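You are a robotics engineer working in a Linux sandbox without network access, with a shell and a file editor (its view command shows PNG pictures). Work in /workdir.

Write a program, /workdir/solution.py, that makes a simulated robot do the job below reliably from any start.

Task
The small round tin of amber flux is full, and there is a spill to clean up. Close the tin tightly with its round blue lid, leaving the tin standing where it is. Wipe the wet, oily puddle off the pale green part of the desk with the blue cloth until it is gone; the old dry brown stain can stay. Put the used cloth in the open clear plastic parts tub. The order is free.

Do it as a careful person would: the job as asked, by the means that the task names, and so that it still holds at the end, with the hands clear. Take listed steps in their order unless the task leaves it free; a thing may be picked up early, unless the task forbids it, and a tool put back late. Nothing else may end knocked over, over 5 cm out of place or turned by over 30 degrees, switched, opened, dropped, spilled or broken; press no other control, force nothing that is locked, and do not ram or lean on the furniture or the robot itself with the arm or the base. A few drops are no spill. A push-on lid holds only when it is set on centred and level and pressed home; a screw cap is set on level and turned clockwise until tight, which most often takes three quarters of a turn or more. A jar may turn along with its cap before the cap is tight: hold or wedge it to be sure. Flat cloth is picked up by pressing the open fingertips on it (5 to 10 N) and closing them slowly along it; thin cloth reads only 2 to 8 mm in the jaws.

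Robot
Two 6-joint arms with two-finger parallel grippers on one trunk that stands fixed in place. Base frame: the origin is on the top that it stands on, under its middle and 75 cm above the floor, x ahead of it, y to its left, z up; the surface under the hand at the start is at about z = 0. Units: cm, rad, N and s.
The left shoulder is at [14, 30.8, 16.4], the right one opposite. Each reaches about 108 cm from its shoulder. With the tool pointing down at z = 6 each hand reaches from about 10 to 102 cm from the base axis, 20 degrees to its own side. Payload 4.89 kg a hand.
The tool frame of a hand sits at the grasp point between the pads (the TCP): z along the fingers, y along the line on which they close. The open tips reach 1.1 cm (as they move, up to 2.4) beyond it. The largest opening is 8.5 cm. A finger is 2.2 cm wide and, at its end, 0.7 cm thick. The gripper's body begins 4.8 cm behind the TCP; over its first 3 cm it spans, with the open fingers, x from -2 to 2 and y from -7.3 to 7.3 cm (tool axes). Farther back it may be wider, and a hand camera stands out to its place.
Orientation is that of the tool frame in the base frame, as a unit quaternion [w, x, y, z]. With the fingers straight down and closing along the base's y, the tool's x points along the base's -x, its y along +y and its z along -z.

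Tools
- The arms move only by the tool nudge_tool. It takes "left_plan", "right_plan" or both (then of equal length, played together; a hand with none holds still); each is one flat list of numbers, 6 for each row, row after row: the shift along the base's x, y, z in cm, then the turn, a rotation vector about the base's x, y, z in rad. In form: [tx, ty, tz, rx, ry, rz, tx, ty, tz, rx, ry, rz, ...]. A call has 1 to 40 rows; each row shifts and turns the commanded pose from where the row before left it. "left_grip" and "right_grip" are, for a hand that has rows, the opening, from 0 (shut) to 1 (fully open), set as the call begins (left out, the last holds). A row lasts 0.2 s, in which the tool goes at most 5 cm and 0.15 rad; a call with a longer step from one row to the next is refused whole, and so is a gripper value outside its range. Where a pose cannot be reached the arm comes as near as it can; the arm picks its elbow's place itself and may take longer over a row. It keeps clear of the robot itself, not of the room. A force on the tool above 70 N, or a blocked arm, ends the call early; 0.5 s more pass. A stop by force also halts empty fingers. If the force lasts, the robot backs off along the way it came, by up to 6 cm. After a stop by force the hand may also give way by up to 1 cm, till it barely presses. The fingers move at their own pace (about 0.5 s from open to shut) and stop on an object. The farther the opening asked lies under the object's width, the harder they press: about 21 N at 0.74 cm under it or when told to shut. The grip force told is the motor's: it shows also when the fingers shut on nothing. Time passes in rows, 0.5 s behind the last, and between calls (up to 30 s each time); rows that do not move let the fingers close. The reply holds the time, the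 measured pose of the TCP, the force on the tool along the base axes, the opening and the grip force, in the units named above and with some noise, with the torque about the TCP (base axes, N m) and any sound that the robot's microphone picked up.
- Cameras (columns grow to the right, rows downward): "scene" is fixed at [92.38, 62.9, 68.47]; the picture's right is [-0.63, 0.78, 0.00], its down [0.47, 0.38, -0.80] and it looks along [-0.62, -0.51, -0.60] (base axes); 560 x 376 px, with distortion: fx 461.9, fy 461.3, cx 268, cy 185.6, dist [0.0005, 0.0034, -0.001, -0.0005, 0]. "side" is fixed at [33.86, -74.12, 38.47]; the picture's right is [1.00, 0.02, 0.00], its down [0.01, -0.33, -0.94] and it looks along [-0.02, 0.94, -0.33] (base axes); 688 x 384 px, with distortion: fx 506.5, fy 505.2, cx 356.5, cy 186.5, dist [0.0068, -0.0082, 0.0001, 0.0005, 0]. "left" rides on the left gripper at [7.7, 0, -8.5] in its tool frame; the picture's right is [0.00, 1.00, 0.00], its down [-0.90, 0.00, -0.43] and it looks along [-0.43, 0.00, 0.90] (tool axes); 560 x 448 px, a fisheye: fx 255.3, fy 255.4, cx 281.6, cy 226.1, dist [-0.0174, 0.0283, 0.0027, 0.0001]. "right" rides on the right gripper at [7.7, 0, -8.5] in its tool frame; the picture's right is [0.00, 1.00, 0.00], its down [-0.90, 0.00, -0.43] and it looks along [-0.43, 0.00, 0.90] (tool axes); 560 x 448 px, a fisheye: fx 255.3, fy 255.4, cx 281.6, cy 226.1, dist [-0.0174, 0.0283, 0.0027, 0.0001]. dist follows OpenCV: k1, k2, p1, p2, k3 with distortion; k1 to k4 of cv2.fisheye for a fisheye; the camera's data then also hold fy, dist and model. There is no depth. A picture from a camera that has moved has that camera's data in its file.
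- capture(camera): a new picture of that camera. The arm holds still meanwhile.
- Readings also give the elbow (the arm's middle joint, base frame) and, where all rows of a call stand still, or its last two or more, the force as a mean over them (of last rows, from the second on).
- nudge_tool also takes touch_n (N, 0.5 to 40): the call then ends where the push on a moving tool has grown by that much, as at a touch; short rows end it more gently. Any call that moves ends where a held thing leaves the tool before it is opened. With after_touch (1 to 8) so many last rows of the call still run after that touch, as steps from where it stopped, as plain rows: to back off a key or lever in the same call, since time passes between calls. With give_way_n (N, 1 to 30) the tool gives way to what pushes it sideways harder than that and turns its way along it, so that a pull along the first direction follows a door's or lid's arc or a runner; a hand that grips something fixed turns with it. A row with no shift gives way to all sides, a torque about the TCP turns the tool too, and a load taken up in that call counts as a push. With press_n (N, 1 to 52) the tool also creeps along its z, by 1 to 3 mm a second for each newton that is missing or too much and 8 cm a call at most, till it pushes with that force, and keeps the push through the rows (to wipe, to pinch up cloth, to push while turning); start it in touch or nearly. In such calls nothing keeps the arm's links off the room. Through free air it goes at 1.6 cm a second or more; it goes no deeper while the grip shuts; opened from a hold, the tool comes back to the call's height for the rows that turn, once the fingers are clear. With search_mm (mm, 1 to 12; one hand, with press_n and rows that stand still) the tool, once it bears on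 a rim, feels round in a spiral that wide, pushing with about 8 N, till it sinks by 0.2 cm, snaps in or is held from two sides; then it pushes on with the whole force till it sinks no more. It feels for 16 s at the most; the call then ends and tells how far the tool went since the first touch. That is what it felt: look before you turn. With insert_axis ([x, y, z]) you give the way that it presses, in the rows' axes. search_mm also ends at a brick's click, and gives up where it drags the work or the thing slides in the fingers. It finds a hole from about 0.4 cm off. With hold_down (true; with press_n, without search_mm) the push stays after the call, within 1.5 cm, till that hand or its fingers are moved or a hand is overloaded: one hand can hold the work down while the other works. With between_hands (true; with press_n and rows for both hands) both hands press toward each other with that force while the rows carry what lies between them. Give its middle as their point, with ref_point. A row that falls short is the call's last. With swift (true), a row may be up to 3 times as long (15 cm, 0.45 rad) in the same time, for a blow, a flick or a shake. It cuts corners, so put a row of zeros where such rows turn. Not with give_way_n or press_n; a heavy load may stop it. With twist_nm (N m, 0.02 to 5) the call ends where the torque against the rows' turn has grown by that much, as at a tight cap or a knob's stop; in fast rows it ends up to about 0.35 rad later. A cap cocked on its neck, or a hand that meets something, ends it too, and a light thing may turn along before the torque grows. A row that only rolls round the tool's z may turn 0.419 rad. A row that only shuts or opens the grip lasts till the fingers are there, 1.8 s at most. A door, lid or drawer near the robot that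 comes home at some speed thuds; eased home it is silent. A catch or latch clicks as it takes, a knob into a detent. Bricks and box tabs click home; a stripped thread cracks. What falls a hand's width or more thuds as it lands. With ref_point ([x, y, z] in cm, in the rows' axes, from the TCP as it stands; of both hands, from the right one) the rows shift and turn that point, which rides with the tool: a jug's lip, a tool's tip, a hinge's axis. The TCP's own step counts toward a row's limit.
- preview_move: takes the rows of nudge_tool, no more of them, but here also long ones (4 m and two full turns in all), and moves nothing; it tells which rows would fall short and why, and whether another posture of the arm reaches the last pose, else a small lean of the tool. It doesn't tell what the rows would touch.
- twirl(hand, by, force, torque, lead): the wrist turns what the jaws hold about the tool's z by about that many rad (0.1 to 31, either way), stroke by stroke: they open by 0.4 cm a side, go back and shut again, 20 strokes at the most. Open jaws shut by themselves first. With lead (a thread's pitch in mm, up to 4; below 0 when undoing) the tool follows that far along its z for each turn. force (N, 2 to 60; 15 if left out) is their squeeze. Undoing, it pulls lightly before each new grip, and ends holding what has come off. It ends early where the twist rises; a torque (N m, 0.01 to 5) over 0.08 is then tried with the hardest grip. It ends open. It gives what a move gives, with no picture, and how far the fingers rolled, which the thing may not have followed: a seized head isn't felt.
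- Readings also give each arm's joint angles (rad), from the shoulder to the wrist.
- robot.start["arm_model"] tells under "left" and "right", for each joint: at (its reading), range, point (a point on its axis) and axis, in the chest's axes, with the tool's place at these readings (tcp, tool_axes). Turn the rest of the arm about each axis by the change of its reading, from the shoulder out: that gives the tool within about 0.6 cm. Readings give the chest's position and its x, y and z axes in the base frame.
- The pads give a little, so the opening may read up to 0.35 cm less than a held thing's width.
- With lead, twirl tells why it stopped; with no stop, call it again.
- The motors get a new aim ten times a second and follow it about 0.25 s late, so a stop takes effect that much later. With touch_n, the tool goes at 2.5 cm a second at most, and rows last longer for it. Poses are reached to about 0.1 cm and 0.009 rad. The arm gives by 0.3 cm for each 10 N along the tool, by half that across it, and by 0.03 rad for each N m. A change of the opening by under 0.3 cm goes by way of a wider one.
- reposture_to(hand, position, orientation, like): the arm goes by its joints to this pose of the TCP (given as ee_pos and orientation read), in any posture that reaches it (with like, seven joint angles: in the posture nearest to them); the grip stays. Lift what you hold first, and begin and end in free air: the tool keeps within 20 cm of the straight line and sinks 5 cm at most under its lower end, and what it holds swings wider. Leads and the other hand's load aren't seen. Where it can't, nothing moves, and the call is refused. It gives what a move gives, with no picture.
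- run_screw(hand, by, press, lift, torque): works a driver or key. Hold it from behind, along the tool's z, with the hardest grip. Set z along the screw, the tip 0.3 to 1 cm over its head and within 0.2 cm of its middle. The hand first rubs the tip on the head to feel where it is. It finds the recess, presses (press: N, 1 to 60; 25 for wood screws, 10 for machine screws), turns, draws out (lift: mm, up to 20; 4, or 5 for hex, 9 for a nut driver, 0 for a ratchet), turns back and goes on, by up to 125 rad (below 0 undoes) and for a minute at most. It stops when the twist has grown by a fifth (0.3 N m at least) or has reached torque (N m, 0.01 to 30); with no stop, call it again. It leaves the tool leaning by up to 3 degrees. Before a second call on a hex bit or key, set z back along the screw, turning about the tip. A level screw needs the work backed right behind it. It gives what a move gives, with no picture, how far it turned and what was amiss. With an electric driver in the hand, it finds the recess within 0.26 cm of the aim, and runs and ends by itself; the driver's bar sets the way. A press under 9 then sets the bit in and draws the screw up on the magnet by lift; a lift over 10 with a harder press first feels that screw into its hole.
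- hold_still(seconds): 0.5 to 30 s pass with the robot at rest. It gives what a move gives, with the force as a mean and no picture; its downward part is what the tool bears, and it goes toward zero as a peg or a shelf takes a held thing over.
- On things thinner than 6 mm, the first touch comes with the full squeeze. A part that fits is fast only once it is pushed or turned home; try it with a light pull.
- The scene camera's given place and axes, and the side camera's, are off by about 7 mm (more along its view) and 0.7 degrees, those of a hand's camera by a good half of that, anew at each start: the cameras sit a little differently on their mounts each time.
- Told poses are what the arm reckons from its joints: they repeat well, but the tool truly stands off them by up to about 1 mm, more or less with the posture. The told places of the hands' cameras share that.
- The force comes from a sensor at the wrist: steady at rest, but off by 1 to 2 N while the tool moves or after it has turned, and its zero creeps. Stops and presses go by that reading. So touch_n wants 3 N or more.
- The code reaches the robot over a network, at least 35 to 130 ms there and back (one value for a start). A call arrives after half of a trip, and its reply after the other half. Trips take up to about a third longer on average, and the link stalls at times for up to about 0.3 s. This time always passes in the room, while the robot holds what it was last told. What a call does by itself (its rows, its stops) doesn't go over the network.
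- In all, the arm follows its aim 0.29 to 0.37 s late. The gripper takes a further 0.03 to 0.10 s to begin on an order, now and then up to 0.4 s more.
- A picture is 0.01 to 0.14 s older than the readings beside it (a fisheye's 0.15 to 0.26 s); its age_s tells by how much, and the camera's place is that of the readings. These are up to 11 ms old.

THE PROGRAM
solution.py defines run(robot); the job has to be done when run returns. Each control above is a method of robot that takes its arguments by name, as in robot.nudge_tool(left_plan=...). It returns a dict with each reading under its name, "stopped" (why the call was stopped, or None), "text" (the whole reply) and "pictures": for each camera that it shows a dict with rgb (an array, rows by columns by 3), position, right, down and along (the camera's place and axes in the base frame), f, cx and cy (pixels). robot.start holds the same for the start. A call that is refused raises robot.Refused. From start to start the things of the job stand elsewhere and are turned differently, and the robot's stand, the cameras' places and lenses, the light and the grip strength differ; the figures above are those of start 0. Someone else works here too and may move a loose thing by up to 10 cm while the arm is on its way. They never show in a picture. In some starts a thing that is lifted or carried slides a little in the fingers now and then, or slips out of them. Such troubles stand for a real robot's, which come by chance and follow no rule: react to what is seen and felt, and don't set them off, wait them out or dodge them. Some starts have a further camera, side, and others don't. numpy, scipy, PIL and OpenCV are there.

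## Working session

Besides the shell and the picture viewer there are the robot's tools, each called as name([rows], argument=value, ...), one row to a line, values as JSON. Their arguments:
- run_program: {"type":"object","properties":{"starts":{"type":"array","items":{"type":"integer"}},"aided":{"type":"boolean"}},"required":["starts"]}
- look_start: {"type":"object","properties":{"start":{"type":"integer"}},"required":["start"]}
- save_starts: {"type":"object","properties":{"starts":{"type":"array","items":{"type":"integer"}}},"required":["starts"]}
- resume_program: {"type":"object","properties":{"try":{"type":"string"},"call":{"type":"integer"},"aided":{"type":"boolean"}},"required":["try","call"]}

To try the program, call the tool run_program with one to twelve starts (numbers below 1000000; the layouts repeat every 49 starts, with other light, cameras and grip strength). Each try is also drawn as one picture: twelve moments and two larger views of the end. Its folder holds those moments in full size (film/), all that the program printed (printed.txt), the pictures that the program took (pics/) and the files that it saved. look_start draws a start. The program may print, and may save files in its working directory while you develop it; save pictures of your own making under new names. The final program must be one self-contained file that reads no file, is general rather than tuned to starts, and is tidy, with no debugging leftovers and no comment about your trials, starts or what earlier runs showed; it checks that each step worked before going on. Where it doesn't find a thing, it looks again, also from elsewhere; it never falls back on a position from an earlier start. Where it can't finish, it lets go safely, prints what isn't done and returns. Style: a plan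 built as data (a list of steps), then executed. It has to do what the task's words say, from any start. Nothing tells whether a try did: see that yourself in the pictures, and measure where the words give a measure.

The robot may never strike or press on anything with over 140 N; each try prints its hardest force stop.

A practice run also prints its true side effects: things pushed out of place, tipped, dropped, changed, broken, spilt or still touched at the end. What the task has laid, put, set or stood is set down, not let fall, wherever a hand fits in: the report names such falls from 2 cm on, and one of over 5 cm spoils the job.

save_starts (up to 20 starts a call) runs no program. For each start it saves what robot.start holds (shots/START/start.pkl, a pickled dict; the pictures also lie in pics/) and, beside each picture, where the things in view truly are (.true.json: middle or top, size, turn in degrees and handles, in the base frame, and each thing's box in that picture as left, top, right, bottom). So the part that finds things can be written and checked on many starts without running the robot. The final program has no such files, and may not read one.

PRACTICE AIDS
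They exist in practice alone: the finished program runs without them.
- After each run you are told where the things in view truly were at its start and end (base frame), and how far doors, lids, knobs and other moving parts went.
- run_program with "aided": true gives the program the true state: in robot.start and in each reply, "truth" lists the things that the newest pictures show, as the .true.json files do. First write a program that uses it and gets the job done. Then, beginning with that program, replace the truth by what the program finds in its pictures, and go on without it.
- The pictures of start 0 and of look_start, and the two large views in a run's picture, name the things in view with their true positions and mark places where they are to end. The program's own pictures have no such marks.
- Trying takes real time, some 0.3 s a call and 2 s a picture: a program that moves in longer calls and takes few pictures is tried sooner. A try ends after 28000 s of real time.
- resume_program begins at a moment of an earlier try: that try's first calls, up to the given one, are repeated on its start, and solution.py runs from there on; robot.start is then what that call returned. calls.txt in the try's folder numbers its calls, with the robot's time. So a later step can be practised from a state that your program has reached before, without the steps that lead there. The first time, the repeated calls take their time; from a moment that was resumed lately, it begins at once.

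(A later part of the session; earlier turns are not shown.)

View /workdir/v/wall.png

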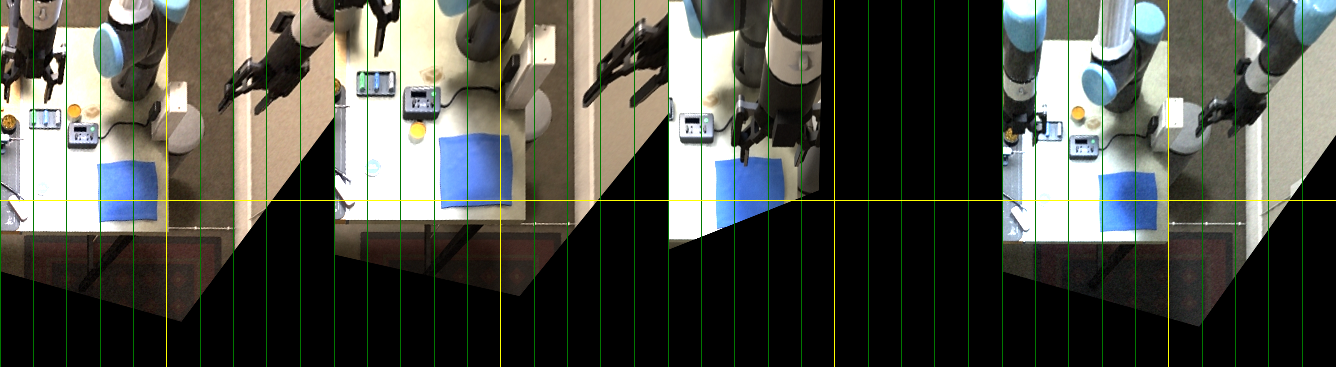

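```bash
cd /workdir; cat build.sh; cat src/a_head.py src/b_view.py src/c_disc.py
```

```text
#!/bin/bash
# build.sh [final | dev "python lines"]
cd /workdir
cat src/a_head.py src/b_view.py src/c_disc.py src/d_find.py src/e_hand.py src/f_steps.py > solution.py
if [ "$1" != final ]; then cat src/z_dev.py >> solution.py; echo "$2" >> solution.py; fi
python3 -m py_compile solution.py && python3 -m pyflakes solution.py 2>/dev/null; wc -l solution.py
"""Close the flux tin, wipe up the puddle and put the cloth in the parts tub.

Lengths are in cm, angles in rad, forces in N, places in the base frame.
The list PLAN, near the end, holds the jobs and their steps; run() executes it.
"""
import math
from collections import namedtuple

import cv2
import numpy as np
from scipy import ndimage
from scipy.optimize import least_squares
from scipy.spatial.transform import Rotation

# The things. A disc is a round coloured face: its height on the desk, and +1 for amber or -1 for blue.
Disc = namedtuple("Disc", "name radius height sign")
FLUX = Disc("tin", 2.25, 1.66, 1)
LABEL = Disc("lid", 2.19, 0.7, -1)
LID_RADIUS, TIN_HEIGHT, CLOSED_HEIGHT = 2.55, 1.7, 1.9
TUB_SIZE, TUB_CORNER, TUB_RIM = (21.6, 12.3), 2.0, 6.6

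# Where things are looked for, and the places from which the hands survey that area.
DESK = ((4.0, -40.0), (68.0, 72.0))
STATIONS = ((47, 20), (47, -8), (47, 45), (32, 6), (20, 14), (58, 15))

# The robot.
CAMERA_BACK, CAMERA_UP = 7.7, 8.5        # of a hand's camera from the grasp point
MOUNT_SPREAD = (0.4, 0.4, 0.7, 0.007, 0.007, 0.007)
ARM_OFFSET = 13.3                        # of the hand from the plane in which its arm bends
SHOULDER_LENGTH, SHOULDER_RADIUS = 20.0, 6.0
RIGHT_REST = (62.0, -36.0)
HIGH, LOW = 26.0, 7.5                    # heights of the grasp point for surveying and for close work
AROUND_LID, ON_LID = 0.78, 0.3           # openings
TIPS = 2.35                              # how far the fingertips reach past the grasp point when on the lid


class Setback(Exception):
    """The check of a step has failed."""


# ---------------------------------------------------------------- geometry

def unit(angle):
    """The level unit vector, or vectors, at a bearing."""
    angle = np.asarray(angle, float)
    return np.stack([np.cos(angle), np.sin(angle)], -1)


def bearing(vector):
    return math.atan2(vector[1], vector[0])


def at(xy, z):
    """Points of the desk's plane, lifted to height z."""
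    xy = np.asarray(xy, float)[..., :2]
    return np.concatenate([xy, np.full(xy.shape[:-1] + (1,), float(z))], -1)


def apart(a, b):
    """The level distance between two places."""
    return float(np.linalg.norm(np.asarray(a)[:2] - np.asarray(b)[:2]))


def downward(yaw):
    """Fingers down; the hand's camera looks toward the bearing yaw."""
    return Rotation.from_euler("z", yaw) * Rotation.from_euler("y", math.pi)


class Grid:
    """A level raster: rows run along x, columns along y."""

    def __init__(self, low, high, step):
        self.low, self.step = np.asarray(low, float)[:2], step
        axes = [np.arange(a, b, step) for a, b in zip(self.low, high)]
        self.xy = np.stack(np.meshgrid(*axes, indexing="ij"), -1)

    @classmethod
    def around(cls, centre, reach, step):
        centre = np.asarray(centre, float)[:2]
        return cls(centre - reach, centre + reach + step / 2, step)

    def place(self, cell):
        return self.low + self.step * np.asarray(cell, float)

    def read(self, image, xy):
        cells = (np.asarray(xy) - self.low) / self.step
        return ndimage.map_coordinates(image, np.moveaxis(cells, -1, 0), order=1, mode="nearest")

    def blur(self, image, sigma):
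        return cv2.GaussianBlur(image, (0, 0), sigma / self.step)

    def disc(self, radius):
        n = int(radius / self.step)
        span = np.arange(-n, n + 1) * self.step
        return (np.hypot(span[:, None], span) <= radius).astype(np.uint8)


class View:
    """A picture and its camera; mount is the shift and turn that correct the camera's told pose."""

    def __init__(self, picture, mount=None):
        self.picture = picture
        self.rgb = np.asarray(picture["rgb"], np.float32)
        self.fisheye = picture.get("model") == "fisheye"
        self.origin, self.axes = self.pose(np.zeros(6) if mount is None else mount)

    def pose(self, mount):
        axes = np.column_stack([self.picture[k] for k in ("right", "down", "along")])
        origin = np.asarray(self.picture["position"], float) + axes @ mount[:3]
        return origin, axes @ Rotation.from_rotvec(mount[3:]).as_matrix()

    def rays(self, points):
        return (np.asarray(points, float) - self.origin) @ self.axes

    def pixels(self, points):
        p = self.picture
        x, y, z = np.moveaxis(self.rays(points), -1, 0)
        k = np.r_[np.asarray(p.get("dist", []), float), np.zeros(5)]
        if self.fisheye:
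            r = np.hypot(x, y) + 1e-9
            t = np.arctan2(r, z)
            scale = t * np.polyval([k[3], k[2], k[1], k[0], 1], t * t) / r
            a, b, inside = x * scale, y * scale, t < 1.05
        else:
            a, b = x / np.maximum(z, 1e-3), y / np.maximum(z, 1e-3)
            r2 = np.minimum(a * a + b * b, 4.0)
            scale, inside = np.polyval([k[4], k[1], k[0], 1], r2), r2 < 2
            a, b = (a * scale + 2 * k[2] * a * b + k[3] * (r2 + 2 * a * a),
                    b * scale + 2 * k[3] * a * b + k[2] * (r2 + 2 * b * b))
        u, v = p["f"] * a + p["cx"], p.get("fy", p["f"]) * b + p["cy"]
        rows, columns = self.rgb.shape[:2]
        inside = inside & (u >= 1) & (u <= columns - 2) & (v >= 1) & (v <= rows - 2)
        if self.fisheye:  # the gripper fills the foot of a hand's picture
            inside &= (b < 0.11) | ((np.abs(a) < 0.2) & (b < 0.5))
        return u.astype(np.float32), v.astype(np.float32), inside

    def colours(self, points):
        """The colours at a 2-D array of points, and which of them are in sight."""
        u, v, inside = self.pixels(points)
        rgb = cv2.remap(self.rgb, u, v, cv2.INTER_CUBIC, borderMode=cv2.BORDER_REPLICATE)
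        return np.clip(rgb, 0, 255), inside

    def plan(self, grid, z):
        """The picture as seen from straight above, true for things at height z."""
        return self.colours(at(grid.xy, z))


def warmth(rgb):
    """Above zero for amber, below zero for blue, much the same in light and in shade."""
    return np.log((rgb[..., 0] + 12) / (rgb[..., 2] + 12))


def blueness(rgb):
    """High for the deep blue of lid and cloth, low for the robot's sky blue."""
    return np.log((rgb[..., 2] + 12) / (rgb[..., :2].max(-1) + 12))


def lightness(rgb):
    return np.log(rgb.mean(-1) + 12)


def patches(mask):
    """The connected parts of a mask, largest first."""
    labels, count = ndimage.label(mask)
    sizes = np.bincount(labels.ravel(), minlength=count + 1)[1:]
    return [labels == i + 1 for i in np.argsort(-sizes)[:12]]


# ---------------------------------------------------------------- seeing tin and lid

Outline = namedtuple("Outline", "view place radius rays")


class Spot:
    """A disc at one place: its outlines in a hand's pictures, and how the fingers best come at it."""

    def __init__(self, disc, place):
        self.disc, self.place = disc, np.array(place, float)
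        self.outlines, self.yaw, self.run_up = [], 0.0, 0.0


def trace(view, disc, centre, reach):
    """Points where the disc's colour ends, on spokes from a guessed centre."""
    spokes = unit(np.linspace(0, 2 * math.pi, 96, endpoint=False))
    radii = np.arange(disc.radius - reach - 0.2, disc.radius + reach + 0.2, 0.02)
    rgb, _ = view.colours(centre + at(spokes[:, None] * radii[:, None], 0))
    colour = disc.sign * (rgb[..., 0] - rgb[..., 2])
    fall = -ndimage.gaussian_filter1d(colour, 2.5, axis=1, order=1, mode="nearest")
    rows, k = np.arange(len(spokes)), 10 + fall[:, 10:-10].argmax(1)
    before, peak, after = fall[rows, k - 1], fall[rows, k], fall[rows, k + 1]
    shift = np.clip((after - before) / np.maximum(2 * (2 * peak - before - after), 1e-6), -1, 1)
    edge = spokes * (radii[k] + 0.02 * shift)[:, None]
    return edge[(peak > 0.9) & (disc.sign * warmth(rgb[rows, k - 10]) > 0.25)]


def fit_circle(points, radius):
    """A circle of about this radius through most of the points, and which of them lie on it."""
    def misses(q):
        return np.r_[np.linalg.norm(points - q[:2], axis=1) - q[2], 0.15 * (q[2] - radius)]
    q = np.array([0, 0, radius], float)
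    for scale in (0.2, 0.04):
        q = least_squares(misses, q, loss="cauchy", f_scale=scale).x
    return q[:2], q[2], np.abs(misses(q)[:-1]) < 0.08


def outline(view, disc, guess):
    """The outline of the flux or of the lid's label close to a guessed point, or None."""
    centre = np.array(guess, float)
    for reach in (0.9, 0.5, 0.25):
        edge = trace(view, disc, centre, reach)
        if len(edge) < 20:
            return None
        middle, radius, close = fit_circle(edge, disc.radius)
        points = centre + at(edge[close], 0)
        centre = centre + at(middle, 0)
    if close.sum() < 65 or abs(radius / disc.radius - 1) > 0.11:
        return None
    return Outline(view, centre, radius, view.rays(points))


def circle(seen, mount, z):
    """The centre and radius that an outline has at height z."""
    origin, axes = seen.view.pose(mount)
    rays = seen.rays @ axes.T
    points = rays[:, :2] * ((z - origin[2]) / rays[:, 2:])
    x, y, rest = np.linalg.lstsq(np.c_[2 * points, np.ones(len(points))], (points ** 2).sum(1), rcond=None)[0]
    return np.array([origin[0] + x, origin[1] + y, math.sqrt(rest + x * x + y * y)])


def calibrate(spots):
    """The camera's mount error and the spots' places that fit all outlines best, and the worst miss."""
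    usual = np.array([(spot.disc.height, spot.disc.radius) for spot in spots])

    def misses(q):
        return np.array([circle(seen, q[:6], z) - (x, y, radius)
                         for spot, (x, y, z, radius) in zip(spots, q[6:].reshape(-1, 4))
                         for seen in spot.outlines])

    def cost(q):
        odd = q[6:].reshape(-1, 4)[:, 2:] - usual
        return np.r_[(misses(q) / (0.02, 0.02, 0.04)).ravel(), q[:6] / MOUNT_SPREAD,
                     np.arcsinh(odd[:, 0] / 0.06), odd[:, 1] / 0.05]

    start = np.concatenate([np.zeros(6)] + [np.r_[spot.place, spot.disc.radius] for spot in spots])
    q = least_squares(cost, start, x_scale="jac").x
    return q[:6], q[6:].reshape(-1, 4)[:, :3], float(np.abs(misses(q)).max())


def disc_hints(view, disc, z=None):
    """Places where a round spot of the disc's colour and size shows, each with a score."""
    grid = Grid(*DESK, 0.25)
    core = grid.disc(1.6).astype(np.float32)
    core /= core.sum()
    rgb, seen = view.plan(grid, disc.height if z is None else z)
    hue = warmth(rgb) if disc.sign > 0 else 2 * blueness(rgb)
    smooth = grid.blur(hue, 0.3)
    around = np.sort([np.roll(smooth, tuple(np.rint(step / grid.step).astype(int)), (0, 1))
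                      for step in 3.2 * unit(np.arange(12) * math.pi / 6)], axis=0)
    score = cv2.filter2D(hue, -1, core) - around[-3]
    if disc.sign > 0:  # flux is smooth, brass wool is not
        light = lightness(rgb)
        score -= 9 * cv2.filter2D(np.abs(light - grid.blur(light, 0.4)), -1, core)
    score[cv2.erode(seen.astype(np.uint8), grid.disc(1.8)) == 0] = 0
    peaks = (score == ndimage.maximum_filter(score, 15)) & (score > 0.2)
    return [(grid.place(cell), float(score[tuple(cell)])) for cell in np.argwhere(peaks)]


def disc_in(view, disc, near):
    """The disc's outline within a hand's breadth of a point, lying on the desk or on something, or None."""
    for z in (near[2], disc.height, disc.height + 3):
        hints = sorted(disc_hints(view, disc, z), key=lambda hint: -hint[1])
        for xy in [xy for xy, _ in hints if apart(xy, near) < 14] + [near]:
            seen = outline(view, disc, at(xy, z))
            if seen:
                return seen
    return None


def clutter(views, spot):
    """Maps of what stands beside a disc and of what reaches above it.

    A point in space is taken only if it looks dark or edged in all the views.
    """
    grid = Grid.around(spot.place, 8, 0.1)
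    foot = spot.place[2] - spot.disc.height
    levels = foot + np.arange(0.6, 4.7, 0.4)
    taken = np.ones((len(levels),) + grid.xy.shape[:2], np.float32)
    for view in views:
        def miss(points, z):
            rays = points - view.origin
            return np.linalg.norm((view.origin - spot.place)[:2]
                                  + rays[..., :2] * ((z - view.origin[2]) / rays[..., 2:]), axis=-1)
        for layer, z in zip(taken, levels):
            points = at(grid.xy, z)
            rgb, seen = view.colours(points)
            light = grid.blur(lightness(rgb), 0.07)
            slope = np.hypot(*np.gradient(light, grid.step))
            busy = np.clip(np.maximum(slope - 0.6, 3 * (np.percentile(light[seen], 70) - light - 0.8)), 0, 1)
            top = miss(points, spot.place[2])
            itself = np.minimum(top, miss(points, foot)) < LID_RADIUS + 0.15
            if spot.disc is FLUX:
                bare = top < FLUX.radius - 0.2
                busy = np.where(bare, np.clip(slope - 0.6, 0, 1), busy)
                itself &= ~bare
            busy = cv2.dilate(np.where(itself, 0, busy).astype(np.float32), grid.disc(0.1))
            np.minimum(layer, np.where(seen, busy, 1), out=layer)
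    return grid, taken.max(0), taken[levels > spot.place[2] + 0.8].max(0)


def approaches(views, spot):
    """Pairs of a yaw and a level run-up along it, those that keep clearest of other things first."""
    grid, beside, above = clutter(views, spot)

    def nearness(gap):
        return np.exp(-np.maximum(gap, 0) / 0.3) * grid.step ** 2

    def cost(option):
        yaw, run_up = option
        offset = grid.xy - spot.place[:2]
        along, across = offset @ unit(yaw), np.abs(offset @ unit(yaw + math.pi / 2))
        fingers = np.hypot(np.maximum(np.abs(along - run_up / 2) - abs(run_up) / 2 - 1.1, 0),
                           np.maximum(np.abs(across - 3.3) - 0.9, 0))
        presser = np.hypot(np.maximum(np.abs(along) - 1.1, 0), np.maximum(np.abs(across - 1.65) - 0.4, 0))
        lid = np.hypot(along - run_up, across) - LID_RADIUS
        return ((beside * nearness(fingers)).sum() + (above * (nearness(lid) + nearness(presser))).sum()
                + 0.03 * abs(yaw) + 0.02 * abs(run_up))

    run_ups = (0.0, -3.0, 3.0) if spot.disc is FLUX else (0.0,)
    return sorted(((yaw, run_up) for yaw in np.radians(np.arange(-90, 91, 15)) for run_up in run_ups), key=cost)
```

```bash
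cd /workdir; cat src/d_find.py src/e_hand.py
```

```text
# ---------------------------------------------------------------- seeing cloth, puddle and tub

Cloth = namedtuple("Cloth", "centre yaw points")
Puddle = namedtuple("Puddle", "centre points")
Tub = namedtuple("Tub", "centre yaw score")


def cloth_in(view, z):
    """The largest stretch of deep blue, taken to lie at height z, or None."""
    grid = Grid(*DESK, 0.25)
    rgb, seen = view.plan(grid, z)
    mask = ((blueness(grid.blur(rgb, 0.2)) > 0.22) & seen).astype(np.uint8)
    mask = cv2.morphologyEx(mask, cv2.MORPH_CLOSE, grid.disc(0.5))
    parts = patches(cv2.morphologyEx(mask, cv2.MORPH_OPEN, grid.disc(1.0)))
    if not parts or parts[0].sum() * grid.step ** 2 < 45:
        return None
    points = grid.xy[parts[0]]
    depth = ndimage.distance_transform_edt(parts[0])
    inner = grid.xy[depth > 0.6 * depth.max()]
    centre = inner[np.linalg.norm(inner - points.mean(0), axis=1).argmin()]
    _, (length, breadth), degrees = cv2.minAreaRect(points.astype(np.float32))
    yaw = math.radians(degrees) + (math.pi / 2 if breadth > length else 0)
    period = math.pi if max(length, breadth) > 1.3 * min(length, breadth) else math.pi / 2
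    return Cloth(centre, (yaw + period / 2) % period - period / 2, points)


def puddles_in(view, least_area=3.0, least_tint=0.06):
    """Sharp-edged olive blots on the pale desk, largest first; brown ones do not count."""
    grid = Grid(*DESK, 0.2)
    rgb, seen = view.plan(grid, 0)
    rgb = grid.blur(rgb, 0.15)
    tint = np.log((rgb[..., 1] + 12) / (rgb[..., 2] + 12))
    red = np.log((rgb[..., 0] + 12) / (rgb[..., 1] + 12))
    light = lightness(rgb)
    levels = np.clip(128 + 200 * tint, 0, 255).astype(np.uint8)
    excess = tint - (cv2.medianBlur(levels, 71).astype(np.float32) - 128) / 200
    bright = np.percentile(light[seen], 85) if seen.any() else np.inf
    mask = ((excess > least_tint) & seen & (light > bright - 1.1)).astype(np.uint8)
    labels, count = ndimage.label(cv2.morphologyEx(mask, cv2.MORPH_OPEN, grid.disc(0.25)))
    found = []
    for part in (labels == i + 1 for i in range(count)):
        if not least_area <= part.sum() * grid.step ** 2 <= 150:
            continue
        away = ndimage.distance_transform_edt(~ndimage.binary_fill_holes(part)) * grid.step
        ring = (away > 0.3) & (away < 0.9)
        step = np.median(tint[part]) - np.percentile(tint[ring], 75)
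        on_pale_desk = (seen[ring].all() and np.median(red[ring]) < 0.15
                        and np.ptp(np.percentile(light[ring], (10, 90))) < 0.6
                        and -0.1 < np.median(light[ring]) - np.median(light[part]) < 0.5)
        olive = np.median(red[part]) - np.median(red[ring]) < 0.2 * step
        if on_pale_desk and olive and step > least_tint:
            found.append(Puddle(grid.xy[part].mean(0), grid.xy[part]))
    return sorted(found, key=lambda p: -len(p.points))


def tub_rim(yaw, grow=0.0):
    """Evenly spaced points of the tub's rim about its middle, and the outward directions there."""
    half = np.array(TUB_SIZE) / 2 - TUB_CORNER
    points, normals = [], []
    for quarter, corner in enumerate(half * [(1, 1), (-1, 1), (-1, -1), (1, -1)]):
        turn = quarter * math.pi / 2
        length = 2 * half[(quarter + 1) % 2]
        for back in np.arange(length, 0, -0.8):
            points.append(corner - back * unit(turn + math.pi / 2))
            normals.append(unit(turn))
        for bend in np.arange(4) * math.pi / 8:
            points.append(corner)
            normals.append(unit(turn + bend))
    axes = np.array([unit(yaw), unit(yaw + math.pi / 2)])
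    return (np.array(points) + (TUB_CORNER + grow) * np.array(normals)) @ axes, np.array(normals) @ axes


def tub_in(view):
    """The tub by its rim, a pale line of known shape and height, or None."""
    grid = Grid(*DESK, 0.25)
    rgb, seen = view.plan(grid, TUB_RIM)
    light = grid.blur(np.log(rgb.min(-1) + 12), 0.15)
    seen &= blueness(rgb) < 0.22
    ridges = []
    for across in unit(np.arange(12) * math.pi / 12):
        sides = np.maximum(grid.read(light, grid.xy + 0.75 * across), grid.read(light, grid.xy - 0.75 * across))
        ridges.append(np.clip((light - sides) / 0.15, 0, 1) * seen)
    ridges = np.pad(np.array(ridges, np.float32), ((0, 0), (60, 60), (60, 60)))
    best = Tub(None, 0.0, 0.0)
    for yaw in np.radians(np.arange(-90, 90, 2)):
        points, normals = tub_rim(yaw)
        kinds = np.rint(np.arctan2(normals[:, 1], normals[:, 0]) * 12 / math.pi).astype(int) % 12
        votes = np.zeros(light.shape, np.float32)
        for kind, (i, j) in zip(kinds, np.rint(points / grid.step).astype(int) + 60):
            votes += ridges[kind, i:i + light.shape[0], j:j + light.shape[1]]
        if votes.max() / len(points) > best.score:
            cell = np.unravel_index(votes.argmax(), votes.shape)
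            best = Tub(grid.place(cell), yaw, float(votes.max()) / len(points))
    return best if best.score > 0.48 else None


def within_tub(tub, points):
    """How far the points lie inside the tub's rim."""
    offset = np.abs((points - tub.centre) @ np.array([unit(tub.yaw), unit(tub.yaw + math.pi / 2)]).T)
    return (np.array(TUB_SIZE) / 2 - offset).min(-1)


# ---------------------------------------------------------------- moving

STILL = np.zeros(6)


class Hand:
    """One arm, which works with its fingers pointing down."""

    def __init__(self, robot, side):
        self.robot, self.side = robot, side
        self.base = np.array(robot.start["arm_model"][side]["point"][0][:2], float)
        self.mount, self.spots, self.holding = np.zeros(6), [], None
        self.read(robot.start)

    def read(self, reply):
        w, x, y, z = reply[f"{self.side}_orientation"]
        self.turn = Rotation.from_quat([x, y, z, w])
        self.yaw = bearing(self.turn.apply([-1, 0, 0]))
        self.pos = np.array(reply[f"{self.side}_ee_pos"], float)
        self.width = float(reply[f"{self.side}_width"])

    def plan(self, rows):
        return {f"{self.side}_plan": [float(value) for row in rows for value in row]}

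    def nudge(self, rows, grip=None, **how):
        """Plays rows until they end or are stopped, and returns the last reply."""
        if grip is not None:
            how[f"{self.side}_grip"] = float(grip)
        for first in range(0, len(rows), 40):
            reply = self.robot.nudge_tool(**self.plan(rows[first:first + 40]), **how)
            self.read(reply)
            if reply["stopped"]:
                break
        if self.holding and "left the tool" in (reply["stopped"] or ""):
            lost, self.holding = self.holding, None
            raise Setback(f"the {lost} slipped out of the fingers")
        return reply

    def rows(self, poses, pace, swivel=0.14):
        """Rows that lead straight from pose to pose, each given as x, y, z and yaw."""
        upright = (downward(self.yaw) * self.turn.inv()).as_rotvec()
        rows, last = [np.r_[0, 0, 0, np.clip(upright, -0.08, 0.08)]], np.r_[self.pos, self.yaw]
        for pose in poses:
            step, last = pose - last, pose
            count = max(1, math.ceil(np.linalg.norm(step[:3]) / pace), math.ceil(abs(step[3]) / swivel))
            rows += [np.r_[step[:3], 0, 0, step[3]] / count] * count
        return rows

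    def route(self, xy, z, yaw, over):
        """Poses that lead up to a height, round the arm's base to a place, and down."""
        start, end = np.r_[self.pos[:2], max(self.pos[2], over), self.yaw], np.r_[xy[:2], max(z, over), yaw]
        ends = np.array([start[:2], end[:2]]) - self.base
        bearings, radii = [bearing(e) for e in ends], np.linalg.norm(ends, axis=1)
        poses = []
        for share in np.linspace(0, 1, 2 + int(abs(bearings[1] - bearings[0]) / 0.7)):
            place = self.base + np.interp(share, (0, 1), radii) * unit(np.interp(share, (0, 1), bearings))
            poses.append(np.r_[place, (start + share * (end - start))[2:]])
        return poses + [np.r_[xy[:2], z, yaw]]

    def reaches(self, xy, z, yaw, over=LOW):
        """Whether the hand can get there, with its camera clear of the robot's pole."""
        if np.linalg.norm(xy[:2] - CAMERA_BACK * unit(yaw)) < 10:
            return False
        rows = self.rows(self.route(xy, z, yaw, over), 100, 3)
        return "fall short" not in self.robot.preview_move(**self.plan(rows))["text"]

    def go(self, xy, z, yaw=None, over=LOW, grip=None, pace=4.0):
        """Travels to a place, not lower than over on the way, and comes to rest there."""
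        xy, yaw = np.asarray(xy, float), self.yaw if yaw is None else yaw
        for _ in range(2):  # lifting off what it pressed on, the robot stops as if it had lost it
            reply = self.nudge(self.rows(self.route(xy, z, yaw, over), pace) + [STILL] * 3, grip)
            if "left the tool" not in (reply["stopped"] or ""):
                break
        if reply["stopped"] or np.linalg.norm(self.pos - at(xy, z)) > 1.0:
            raise Setback(f"the {self.side} hand did not arrive: {reply['stopped'] or 'out of reach'}")

    def rise(self, z, pace=2.0):
        self.go(self.pos, max(z, self.pos[2]), over=0, pace=pace)

    def feel(self, xy, z, pace=0.3):
        """Creeps straight to a point, and tells whether it touched something on the way."""
        return bool(self.nudge(self.rows([np.r_[xy[:2], z, self.yaw]], pace) + [STILL], touch_n=4)["stopped"])

    def press(self, force, rows=6, grip=None):
        """Presses down where it stands, and tells whether a snap was heard."""
        return "snap" in self.nudge([STILL] * rows, grip, press_n=force)["text"]

    def open_to(self, grip):
        self.holding = None
        self.nudge([STILL] * 4, grip)

    def look(self):
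        return View(self.robot.capture(camera=self.side)["pictures"][self.side], self.mount)


class Bench:
    """The two hands, and what is known of the things."""

    def __init__(self, robot):
        self.robot = robot
        self.left, self.right = Hand(robot, "left"), Hand(robot, "right")
        self.hand = self.left
        self.views = [View(picture) for picture in robot.start["pictures"].values()]
        self.tin = self.lid = self.lid_home = self.grasp = self.goal = None
        self.cloth = self.puddle = self.tub = None
        self.closed = False

    def shoulder_gap(self, swing, xy):
        """The level gap from a place to the left shoulder, with that arm swung to a bearing."""
        offset = np.asarray(xy)[:2] - self.left.base
        return math.hypot(max(offset @ unit(swing - math.pi / 2) - SHOULDER_LENGTH, 0),
                          max(abs(offset @ unit(swing)) - SHOULDER_RADIUS, 0))

    def use(self, *places):
        """Chooses the hand that suits the places, moves the other arm aside and returns the hand."""
        if all(apart(xy, self.left.base) > 30 for xy in places):
            self.hand, other, rest = self.left, self.right, np.array(RIGHT_REST)
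        else:
            swing = next((s for s in np.radians(np.arange(50, 116, 2))
                          if all(self.shoulder_gap(s, xy) > 8.5 for xy in places)), math.radians(116))
            rest = self.left.base + 44 * unit(swing) + ARM_OFFSET * unit(swing - math.pi / 2)
            self.hand, other = self.right, self.left
        if apart(other.pos, rest) > 1:
            other.go(rest, HIGH + 4, 0.0, over=HIGH)
        return self.hand

    def look_at(self, xy, z=HIGH, yaws=(0.0, 0.7, -0.7, 1.4, -1.4)):
        """A picture from above a place, at the first yaw that can be reached, or None."""
        xy = np.asarray(xy, float)[:2]
        hand = self.use(xy)
        for yaw in yaws:
            if hand.reaches(xy, z, yaw, z):
                hand.go(xy, z, yaw, over=z)
                self.views = self.views[-7:] + [hand.look()]
                return self.views[-1]
        return None

    def search(self, name, last, hints_in, confirm):
        """Looks where a thing last was, then where pictures hint at it, surveying more as needed."""
        tried = []
        for station in (None,) + STATIONS:
            if station is not None:
                self.look_at(station)
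            hints = [hint for view in self.views for hint in hints_in(view)]
            hints.sort(key=lambda hint: -hint[1] - sum(score for xy, score in hints[:] if apart(xy, hint[0]) < 4))
            places = [xy for xy, _ in hints]
            for xy in ([] if last is None else [last]) + places:
                if all(apart(xy, other) > 4 for other in tried):
                    tried.append(xy)
                    found = confirm(xy)
                    if found is not None:
                        return found
                    if station is None and len(tried) >= 2:
                        break
        raise Setback(f"the {name} was not found")
```

```bash
cd /workdir; cat src/f_steps.py src/z_dev.py
```

```text
# ---------------------------------------------------------------- closing the tin

Grasp = namedtuple("Grasp", "label radius")  # the held lid's label, in the tool frame

# Where the hand stands, along its yaw from a disc, to see it past a held lid, and on the ray of that lid.
PAST_LID, ON_RAY = 2.8, -3.5


def find_disc(bench, disc, last):
    def confirm(xy):
        for yaws in ((0.0, 0.7, -0.7), (-0.9, 0.9)):
            view = bench.look_at(xy, 20, yaws)
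            seen = view and disc_in(view, disc, at(xy, disc.height))
            if seen:
                return Spot(disc, seen.place)
        return None

    def hints_in(view):
        return [hint for hint in disc_hints(view, disc) if hint[0][1] > -15]
    return bench.search(disc.name, last and last.place, hints_in, confirm)


def find_tin(bench):
    bench.tin = find_disc(bench, FLUX, bench.tin)


def find_lid(bench):
    bench.lid = find_disc(bench, LABEL, bench.lid)


def stand_over(hand, spot, yaw, ahead, z=LOW):
    hand.go(spot.place[:2] + ahead * unit(yaw), z + max(spot.place[2] - FLUX.height, 0), yaw, pace=2.5)


def add_outline(hand, spot):
    """Adds the disc's outline from a new picture, calibrates with it, and tells whether it showed."""
    seen = disc_in(hand.look(), spot.disc, spot.place)
    if seen is None:
        return False
    if not spot.outlines or apart(seen.place, spot.place) > 2:
        spot.place, spot.outlines = seen.place, []
    spot.outlines.append(seen)
    spots = [other for other in hand.spots if other is not spot] + [spot]
    mount, places, miss = calibrate(spots)
    if miss > 0.15:
        hand.spots = []
        raise Setback(f"the views of the {spot.disc.name} disagree")
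    hand.mount, hand.spots = mount, spots
    for each, place in zip(spots, places):
        each.place = place
    return True


def study(hand, spot):
    """Measures a disc from several sides and chooses the yaw and run-up for the fingers."""
    hand.open_to(AROUND_LID)
    for yaw in (0.8, -0.8, 0.0, -1.4, 1.4, 0.4, -0.4):
        if len(spot.outlines) < 3 and hand.reaches(spot.place, 11, yaw, 11):
            stand_over(hand, spot, yaw, 0, 11)
            add_outline(hand, spot)
    if len(spot.outlines) < 2:
        raise Setback(f"the {spot.disc.name} could not be measured")
    options = approaches([View(seen.view.picture, hand.mount) for seen in spot.outlines], spot)
    for yaw, run_up in options[:12]:
        poses = ((run_up, spot.place[2] + 1.5), (ON_RAY, LOW), (PAST_LID, LOW))
        if not all(hand.reaches(spot.place[:2] + ahead * unit(yaw), z, yaw) for ahead, z in poses):
            continue
        count = len(spot.outlines)
        for ahead in (PAST_LID, ON_RAY):
            stand_over(hand, spot, yaw, ahead)
            if not add_outline(hand, spot):
                break
        else:
            if len(spot.outlines) != count + 2:
                break
            spot.yaw, spot.run_up = yaw, run_up
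            return
    raise Setback(f"no clear way to the {spot.disc.name} was found")


def study_tin(bench):
    study(bench.use(bench.tin.place, bench.lid.place), bench.tin)


def study_lid(bench):
    study(bench.hand, bench.lid)


def label_in_hand(hand, view, label):
    """The held lid's label near a point of the tool frame, or None."""
    seen = outline(view, LABEL, hand.pos + hand.turn.apply(label))
    return seen and Grasp(hand.turn.inv().apply(seen.place - hand.pos), seen.radius)


def grip_lid(bench):
    hand, lid = bench.hand, bench.lid
    foot = lid.place[2] - LABEL.height
    hand.go(lid.place, foot + 4.0, lid.yaw, grip=AROUND_LID)
    seen = outline(hand.look(), LABEL, lid.place)
    if seen is None or apart(seen.place, lid.place) > 0.3:
        raise Setback("the lid has moved")
    if hand.feel(lid.place, foot + (1.2 if foot < 0.6 else 2.15)):
        if hand.pos[2] > foot + 2.2:
            raise Setback("the fingers met something beside the lid")
        hand.go(lid.place, hand.pos[2] + 0.4, over=0)
    hand.open_to(0.0)
    bench.grasp = label_in_hand(hand, hand.look(), hand.turn.inv().apply(lid.place - hand.pos))
    if bench.grasp is None or abs(hand.width - 2 * LID_RADIUS) > 0.4:
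        raise Setback("the lid is not squarely in the fingers")
    hand.holding = "lid"
    if foot < 0.6 and apart(lid.place, bench.tin.place) > 6:
        bench.lid_home = lid


def aim_lid(bench):
    """Carries the lid to the tin, looks at both once more, and works out where the hand must go."""
    hand, tin = bench.hand, bench.tin
    hand.rise(LOW, pace=1.0)
    stand_over(hand, tin, tin.yaw, PAST_LID)
    view = hand.look()
    held, seen = label_in_hand(hand, view, bench.grasp.label), outline(view, FLUX, tin.place)
    if held is None or np.linalg.norm(held.label - bench.grasp.label) > 0.08:
        raise Setback("the lid has slid in the fingers")
    moved = seen and (circle(seen, hand.mount, tin.place[2]) - circle(tin.outlines[-2], hand.mount, tin.place[2]))
    if seen is None or np.linalg.norm(moved) > 0.5:
        raise Setback("the tin has moved")
    rim = tin.place + (moved[0], moved[1], TIN_HEIGHT - FLUX.height)
    bench.goal = rim - downward(tin.yaw).apply(held.label) + (0, 0, LABEL.height)


def set_lid(bench):
    hand, tin, goal = bench.hand, bench.tin, bench.goal
    start, hover = goal[:2] + tin.run_up * unit(tin.yaw), goal[2] + 0.35
    hand.go(start, LOW)
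    if hand.feel(start, hover, 0.4) or (tin.run_up and hand.feel(goal, hover)):
        raise Setback("the lid met something on its way to the tin")
    aim = goal[:2]
    for _ in range(4):
        hand.go(aim, hover, over=0)
        if not hand.feel(aim, goal[2] - 0.6, 0.1):
            raise Setback("the lid did not meet the tin")
        if apart(hand.pos, goal) < 0.05:
            break
        aim = aim + 0.7 * (goal - hand.pos)[:2]
    hand.holding = None
    bench.closed = hand.press(16, rows=10)
    hand.open_to(AROUND_LID)
    hand.rise(hand.pos[2] + 2.5, pace=0.8)


def press_lid(bench):
    """Presses the lid home from above if it did not snap on in the fingers."""
    hand, tin = bench.hand, bench.tin
    if not bench.closed:
        foot = tin.place[2] - FLUX.height
        hand.open_to(ON_LID)
        if not hand.feel(tin.place, foot + CLOSED_HEIGHT + TIPS - 0.6, 0.2):
            raise Setback("the lid is not on the tin")
        bench.closed = hand.press(28, rows=10) or hand.pos[2] < foot + CLOSED_HEIGHT + TIPS + 0.15
    hand.rise(LOW, pace=0.8)


def check_tin(bench):
    hand, tin = bench.hand, bench.tin
    hand.go(tin.place, LOW, grip=AROUND_LID)
    seen = disc_in(hand.look(), LABEL, tin.place + (0, 0, CLOSED_HEIGHT - FLUX.height))
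    bench.closed &= seen is not None and apart(seen.place, tin.place) < 1.5
    if not bench.closed:
        raise Setback("the lid is not home on the tin")


def lay_lid_down(bench):
    hand, home = bench.hand, bench.lid_home or bench.lid
    hand.go(home.place, LOW, home.yaw, pace=2.5)
    hand.feel(home.place, home.place[2] + 0.6, 0.4)
    hand.open_to(AROUND_LID)
    hand.rise(LOW)
    bench.lid = home


def take_lid_off(bench):
    """Lifts a lid that lies loose on the tin, unless the tin comes up with it."""
    hand, lid = bench.hand, bench.lid
    study_lid(bench)
    grip_lid(bench)
    seat = hand.pos
    hand.go(seat[:2] + PAST_LID * unit(hand.yaw), seat[2] + 0.7, over=0, pace=0.5)
    if lid.place[2] > TIN_HEIGHT:
        rgb, _ = hand.look().plan(Grid.around(lid.place, 3, 0.2), FLUX.height)
        if (warmth(rgb) > 0.7).sum() < 75:
            hand.go(seat, seat[2], over=seat[2] + 0.7, pace=0.5)
            hand.open_to(AROUND_LID)
            hand.rise(LOW)
            raise Setback("the lid is stuck on the tin")
    lay_lid_down(bench)


def free_lid(bench):
    """Leaves the lid lying on the desk and the hand empty."""
    hand = bench.hand
    if hand.holding:
        lay_lid_down(bench)
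    hand.open_to(max(AROUND_LID, hand.width / 8.5))
    hand.rise(LOW)
    if bench.tin and bench.lid_home:
        find_lid(bench)
        if apart(bench.lid.place, bench.tin.place) < 4.6:
            take_lid_off(bench)


# ---------------------------------------------------------------- wiping and putting away

CARRY, ASIDE = 19.0, 20.0  # the height at which the cloth hangs free; how far beside it the camera sees well


def find_puddle(bench):
    if bench.puddle is not None:
        return

    def confirm(xy):
        view = bench.look_at(xy, 16)
        return view and next((p for p in puddles_in(view) if apart(p.centre, xy) < 5), None)
    bench.puddle = bench.search("puddle", None, lambda view: [(p.centre, 1.0) for p in puddles_in(view)], confirm)


def find_cloth(bench):
    if bench.hand.holding:
        return

    def confirm(xy):
        for _ in range(3):
            view = bench.look_at(xy[:2] + (5, 0), 18)
            cloth = view and cloth_in(view, 0.5)
            if cloth is None or apart(cloth.centre, xy) < 3:
                return cloth
            xy = cloth.centre
        return None

    def hints_in(view):
        cloth = cloth_in(view, 0.5)
        return [(cloth.centre, len(cloth.points))] if cloth else []
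    bench.cloth = bench.search("cloth", bench.cloth and bench.cloth.centre, hints_in, confirm)


def pinch_cloth(bench):
    if bench.hand.holding:
        return
    hand, cloth = bench.hand, bench.cloth
    hand.go(cloth.centre, 9, cloth.yaw, over=9, grip=0.8)
    if not hand.feel(cloth.centre, 1.0, 0.45):
        raise Setback("the fingers did not meet the cloth")
    hand.press(7, rows=4)
    for grip in (0.6, 0.4, 0.2, 0.0):
        hand.press(7, rows=3, grip=grip)
    if not 0.15 < hand.width < 3.0:
        hand.open_to(0.8)
        raise Setback("the cloth was not pinched up")
    hand.holding = "cloth"
    hand.rise(CARRY)


def wipe(bench):
    hand, puddle = bench.hand, bench.puddle
    yaw = 0.0
    if bench.tin is not None and apart(bench.tin.place, puddle.centre) < 16:
        yaw = bearing(bench.tin.place[:2] - puddle.centre) % math.pi - math.pi / 2
    hand.go(puddle.centre, 6, yaw, over=CARRY, pace=2.5)
    if not hand.feel(puddle.centre, 1.5, 0.4):
        raise Setback("the cloth did not meet the desk")
    reach = np.linalg.norm(puddle.points - puddle.centre, axis=1).max()
    turns = np.linspace(0, 1, 79)
    spiral = (reach * np.sin(math.pi * turns))[:, None] * unit(turns * 12 * math.pi)
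    reply = hand.nudge([np.r_[step, 0, 0, 0, 0] for step in np.diff(spiral, axis=0)], press_n=6)
    if reply["stopped"]:
        raise Setback(f"the wiping was stopped: {reply['stopped']}")
    hand.rise(CARRY)


def check_desk(bench):
    hand, puddle = bench.hand, bench.puddle
    hand.go(puddle.centre + (4, ASIDE), CARRY, 0.0, over=CARRY, pace=2.5)
    left = [p for p in puddles_in(hand.look(), 0.4) if apart(p.centre, puddle.centre) < 8]
    if left:
        bench.puddle = left[0]
        raise Setback("some of the puddle is left")


def find_tub(bench):
    hand = bench.hand
    for xy in ((47, 8), (47, -8), (40, 20), (55, -20)):
        hand.go(xy, HIGH, 0.0, over=CARRY, pace=2.5)
        bench.tub = tub_in(hand.look())
        if bench.tub:
            return
    raise Setback("the tub was not found")


def stow_cloth(bench):
    hand, tub = bench.hand, bench.tub
    hand.go(tub.centre, 20, tub.yaw, over=HIGH, pace=2.5)
    hand.feel(tub.centre, 8.0, 0.5)
    hand.open_to(0.5)
    hand.rise(20, pace=1.0)


def check_tub(bench):
    view = bench.look_at(bench.tub.centre + (5, 0), 22)
    cloth = view and cloth_in(view, TUB_RIM)
    if cloth is None or (within_tub(bench.tub, cloth.points) > -0.5).mean() < 0.5:
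        raise Setback("the cloth does not lie in the tub")


def steady_cloth(bench):
    """Notes whether the cloth is still held, and brings the hand up."""
    hand = bench.hand
    if not hand.holding or hand.width < 0.15:
        hand.open_to(0.8)
    hand.rise(CARRY)


# ---------------------------------------------------------------- the plan

Job = namedtuple("Job", "goal steps recovery tries")

PLAN = [
    Job("close the tin",
        [find_tin, find_lid, study_tin, study_lid, grip_lid, aim_lid, set_lid, press_lid, check_tin],
        free_lid, 4),
    Job("wipe up the puddle",
        [find_puddle, find_cloth, pinch_cloth, wipe, check_desk], steady_cloth, 3),
    Job("put the cloth in the tub",
        [find_cloth, pinch_cloth, find_tub, stow_cloth, check_tub], steady_cloth, 2),
]


def attempt(bench, steps):
    """Runs steps up to the first that fails, and tells whether all worked."""
    for step in steps:
        try:
            step(bench)
        except (Setback, bench.robot.Refused) as trouble:
            print(f"{step.__name__}: {trouble}")
            return False
    return True


def run(robot):
    bench = Bench(robot)
    for job in PLAN:
        for _ in range(job.tries):
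            if attempt(bench, job.steps):
                print(f"done: {job.goal}")
                break
            attempt(bench, [job.recovery])
        else:
            print(f"NOT DONE: {job.goal}")


# ================================================================ development only
import time as _time
_log = open('log.txt', 'w')
def log(*a): print(*a, file=_log, flush=True)
np.set_printoptions(precision=2, suppress=True, linewidth=200)
_T = {}
def _truth(rep):
    for t in rep.get('truth') or []:
        if 'centre' not in t: continue
        n = t['name']
        if n in ('flux tin', 'flux tin lid', 'microfibre cloth', 'clear parts tub', 'cordless soldering iron'):
            new = (t['centre'], t.get('tilt'), t.get('own_corners'), t.get('top_z'))
            if _T.get(n) != new: log('      TRUE', n, *[v for v in new if v is not None])
            _T[n] = new
class _Robot:
    def __init__(s, r): s.r = r; s.start = r.start; s.Refused = r.Refused; s.n = 0; s.p = 0; _truth(r.start)
    def nudge_tool(s, **k):
        rep = s.r.nudge_tool(**k); s.n += 1
        h = 'left' if 'left_plan' in k else 'right'
        ex = [l for l in rep['text'].split('\n') if not l.startswith(('left_', 'right_', 'chest', 'clock', 'left joints', 'right joints', 'stopped'))]
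        log(s.n, rep['clock'], h[0], len(k[h + '_plan']) // 6, {a: b for a, b in k.items() if 'plan' not in a} or '', rep[h + '_ee_pos'], 'F', rep[h + '_wrist_force'], 'w', rep[h + '_width'], rep[h + '_grasp_force'], (rep['stopped'] or '')[:70], ex or '')
        _truth(rep); return rep
    def capture(s, **k):
        rep = s.r.capture(**k); s.n += 1; s.p += 1; log(s.n, 'capture', k['camera'], 'pic', s.p); _truth(rep); return rep
    def preview_move(s, **k):
        rep = s.r.preview_move(**k); s.n += 1
        if 'short' in rep['text']: log(s.n, 'preview', rep['text'][:130])
        return rep
def _wrap(name, show):
    f = globals()[name]
    def g(*a, **k):
        r = f(*a, **k); log('   ', name, show(r, *a)); return r
    globals()[name] = g
_wrap('calibrate', lambda r, s: (r[0][:3], r[1].round(2).tolist(), round(r[2], 3)))
_wrap('label_in_hand', lambda r, *a: r and (r.label.round(3).tolist(), round(r.radius, 3)))
_wrap('approaches', lambda r, *a: [(round(math.degrees(y)), b) for y, b in r[:5]])
_wrap('tub_in', lambda r, *a: r)
_wrap('cloth_in', lambda r, *a: r and (r.centre, round(r.yaw, 2), len(r.points) // 16))
_wrap('puddles_in', lambda r, *a: [(p.centre, len(p.points) / 25) for p in r])
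_attempt = attempt
def attempt(bench, steps):
    for s in steps:
        log('==', s.__name__)
        if not _attempt(bench, [s]): log('!! FAILED'); return False
    return True
_run = run
def run(robot):
    if globals().get('_ONLY'): PLAN[:] = [PLAN[i] for i in _ONLY]
    _run(_Robot(robot))
```

View /workdir/start0/pics/000_scene.png

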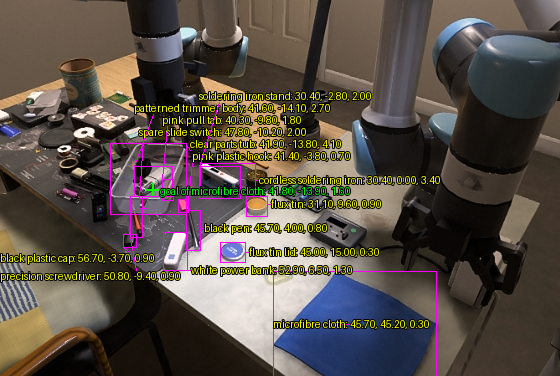

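```bash
cd /workdir; ls runs; grep -n "==\|!!\|TRUE flux" runs/011_start21/log.txt | cut -c1-140 | head -120; cat runs/011_start21/printed.txt
```

```text
003_start18
004_start4
005_start22
005_start26
005_start29
005_start3
005_start5
005_start7
006_start16
006_start18
006_start24
006_start28
007_start18
008_start24
009_start18
010_start18
011_start0
011_start12
011_start2
011_start21
011_start26
011_start4
1:      TRUE flux tin [35.2, 22.9, 0.9] 0
3:      TRUE flux tin lid [45.0, 10.0, 0.3] 0
6:== find_tin
10:== find_lid
13:== study_tin
31:== study_lid
49:== grip_lid
55:      TRUE flux tin lid [45.0, 9.9, 0.4] 1
58:== aim_lid
60:      TRUE flux tin lid [45.0, 10.0, 5.8] 1
62:      TRUE flux tin lid [37.9, 22.8, 5.8] 1
65:== set_lid
67:      TRUE flux tin lid [35.1, 22.9, 5.7] 1
69:      TRUE flux tin lid [35.1, 22.9, 2.5] 1
72:      TRUE flux tin lid [35.2, 22.8, 2.0] 1
74:      TRUE flux tin [35.1, 22.9, 0.9] 0
75:      TRUE flux tin lid [35.1, 22.9, 2.5] 1
77:      TRUE flux tin lid [35.0, 22.9, 2.1] 1
79:      TRUE flux tin lid [35.1, 23.0, 2.5] 1
81:      TRUE flux tin [35.2, 22.9, 0.9] 0
82:      TRUE flux tin lid [35.2, 22.9, 2.0] 1
84:      TRUE flux tin [35.0, 23.0, 0.9] 0
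85:      TRUE flux tin lid [35.1, 23.0, 2.5] 1
87:      TRUE flux tin lid [35.1, 22.9, 2.0] 1
89:      TRUE flux tin [35.0, 23.0, 0.8] 0
90:      TRUE flux tin lid [35.2, 22.9, 1.9] 3
92:      TRUE flux tin [35.0, 23.0, 0.9] 0
93:      TRUE flux tin lid [35.2, 22.9, 1.9] 9
95:== press_lid
98:      TRUE flux tin lid [35.2, 22.9, 2.0] 0
100:      TRUE flux tin [35.1, 23.0, 0.8] 0
101:      TRUE flux tin lid [35.3, 22.8, 2.0] 1
103:      TRUE flux tin [35.1, 23.0, 0.9] 0
104:      TRUE flux tin lid [35.3, 22.7, 1.9] 11
106:== check_tin
109:!! FAILED
110:== free_lid
188:!! FAILED
189:== find_tin
210:!! FAILED
211:== free_lid
255:!! FAILED
256:== find_tin
277:!! FAILED
278:== free_lid
327:!! FAILED
328:== find_tin
349:!! FAILED
350:== free_lid
423:!! FAILED
check_tin: the lid is not home on the tin
free_lid: no clear way to the lid was found
find_tin: the tin was not found
free_lid: the lid has moved
find_tin: the tin was not found
free_lid: the lid has moved
find_tin: the tin was not found
free_lid: no clear way to the lid was found
NOT DONE: close the tin
```

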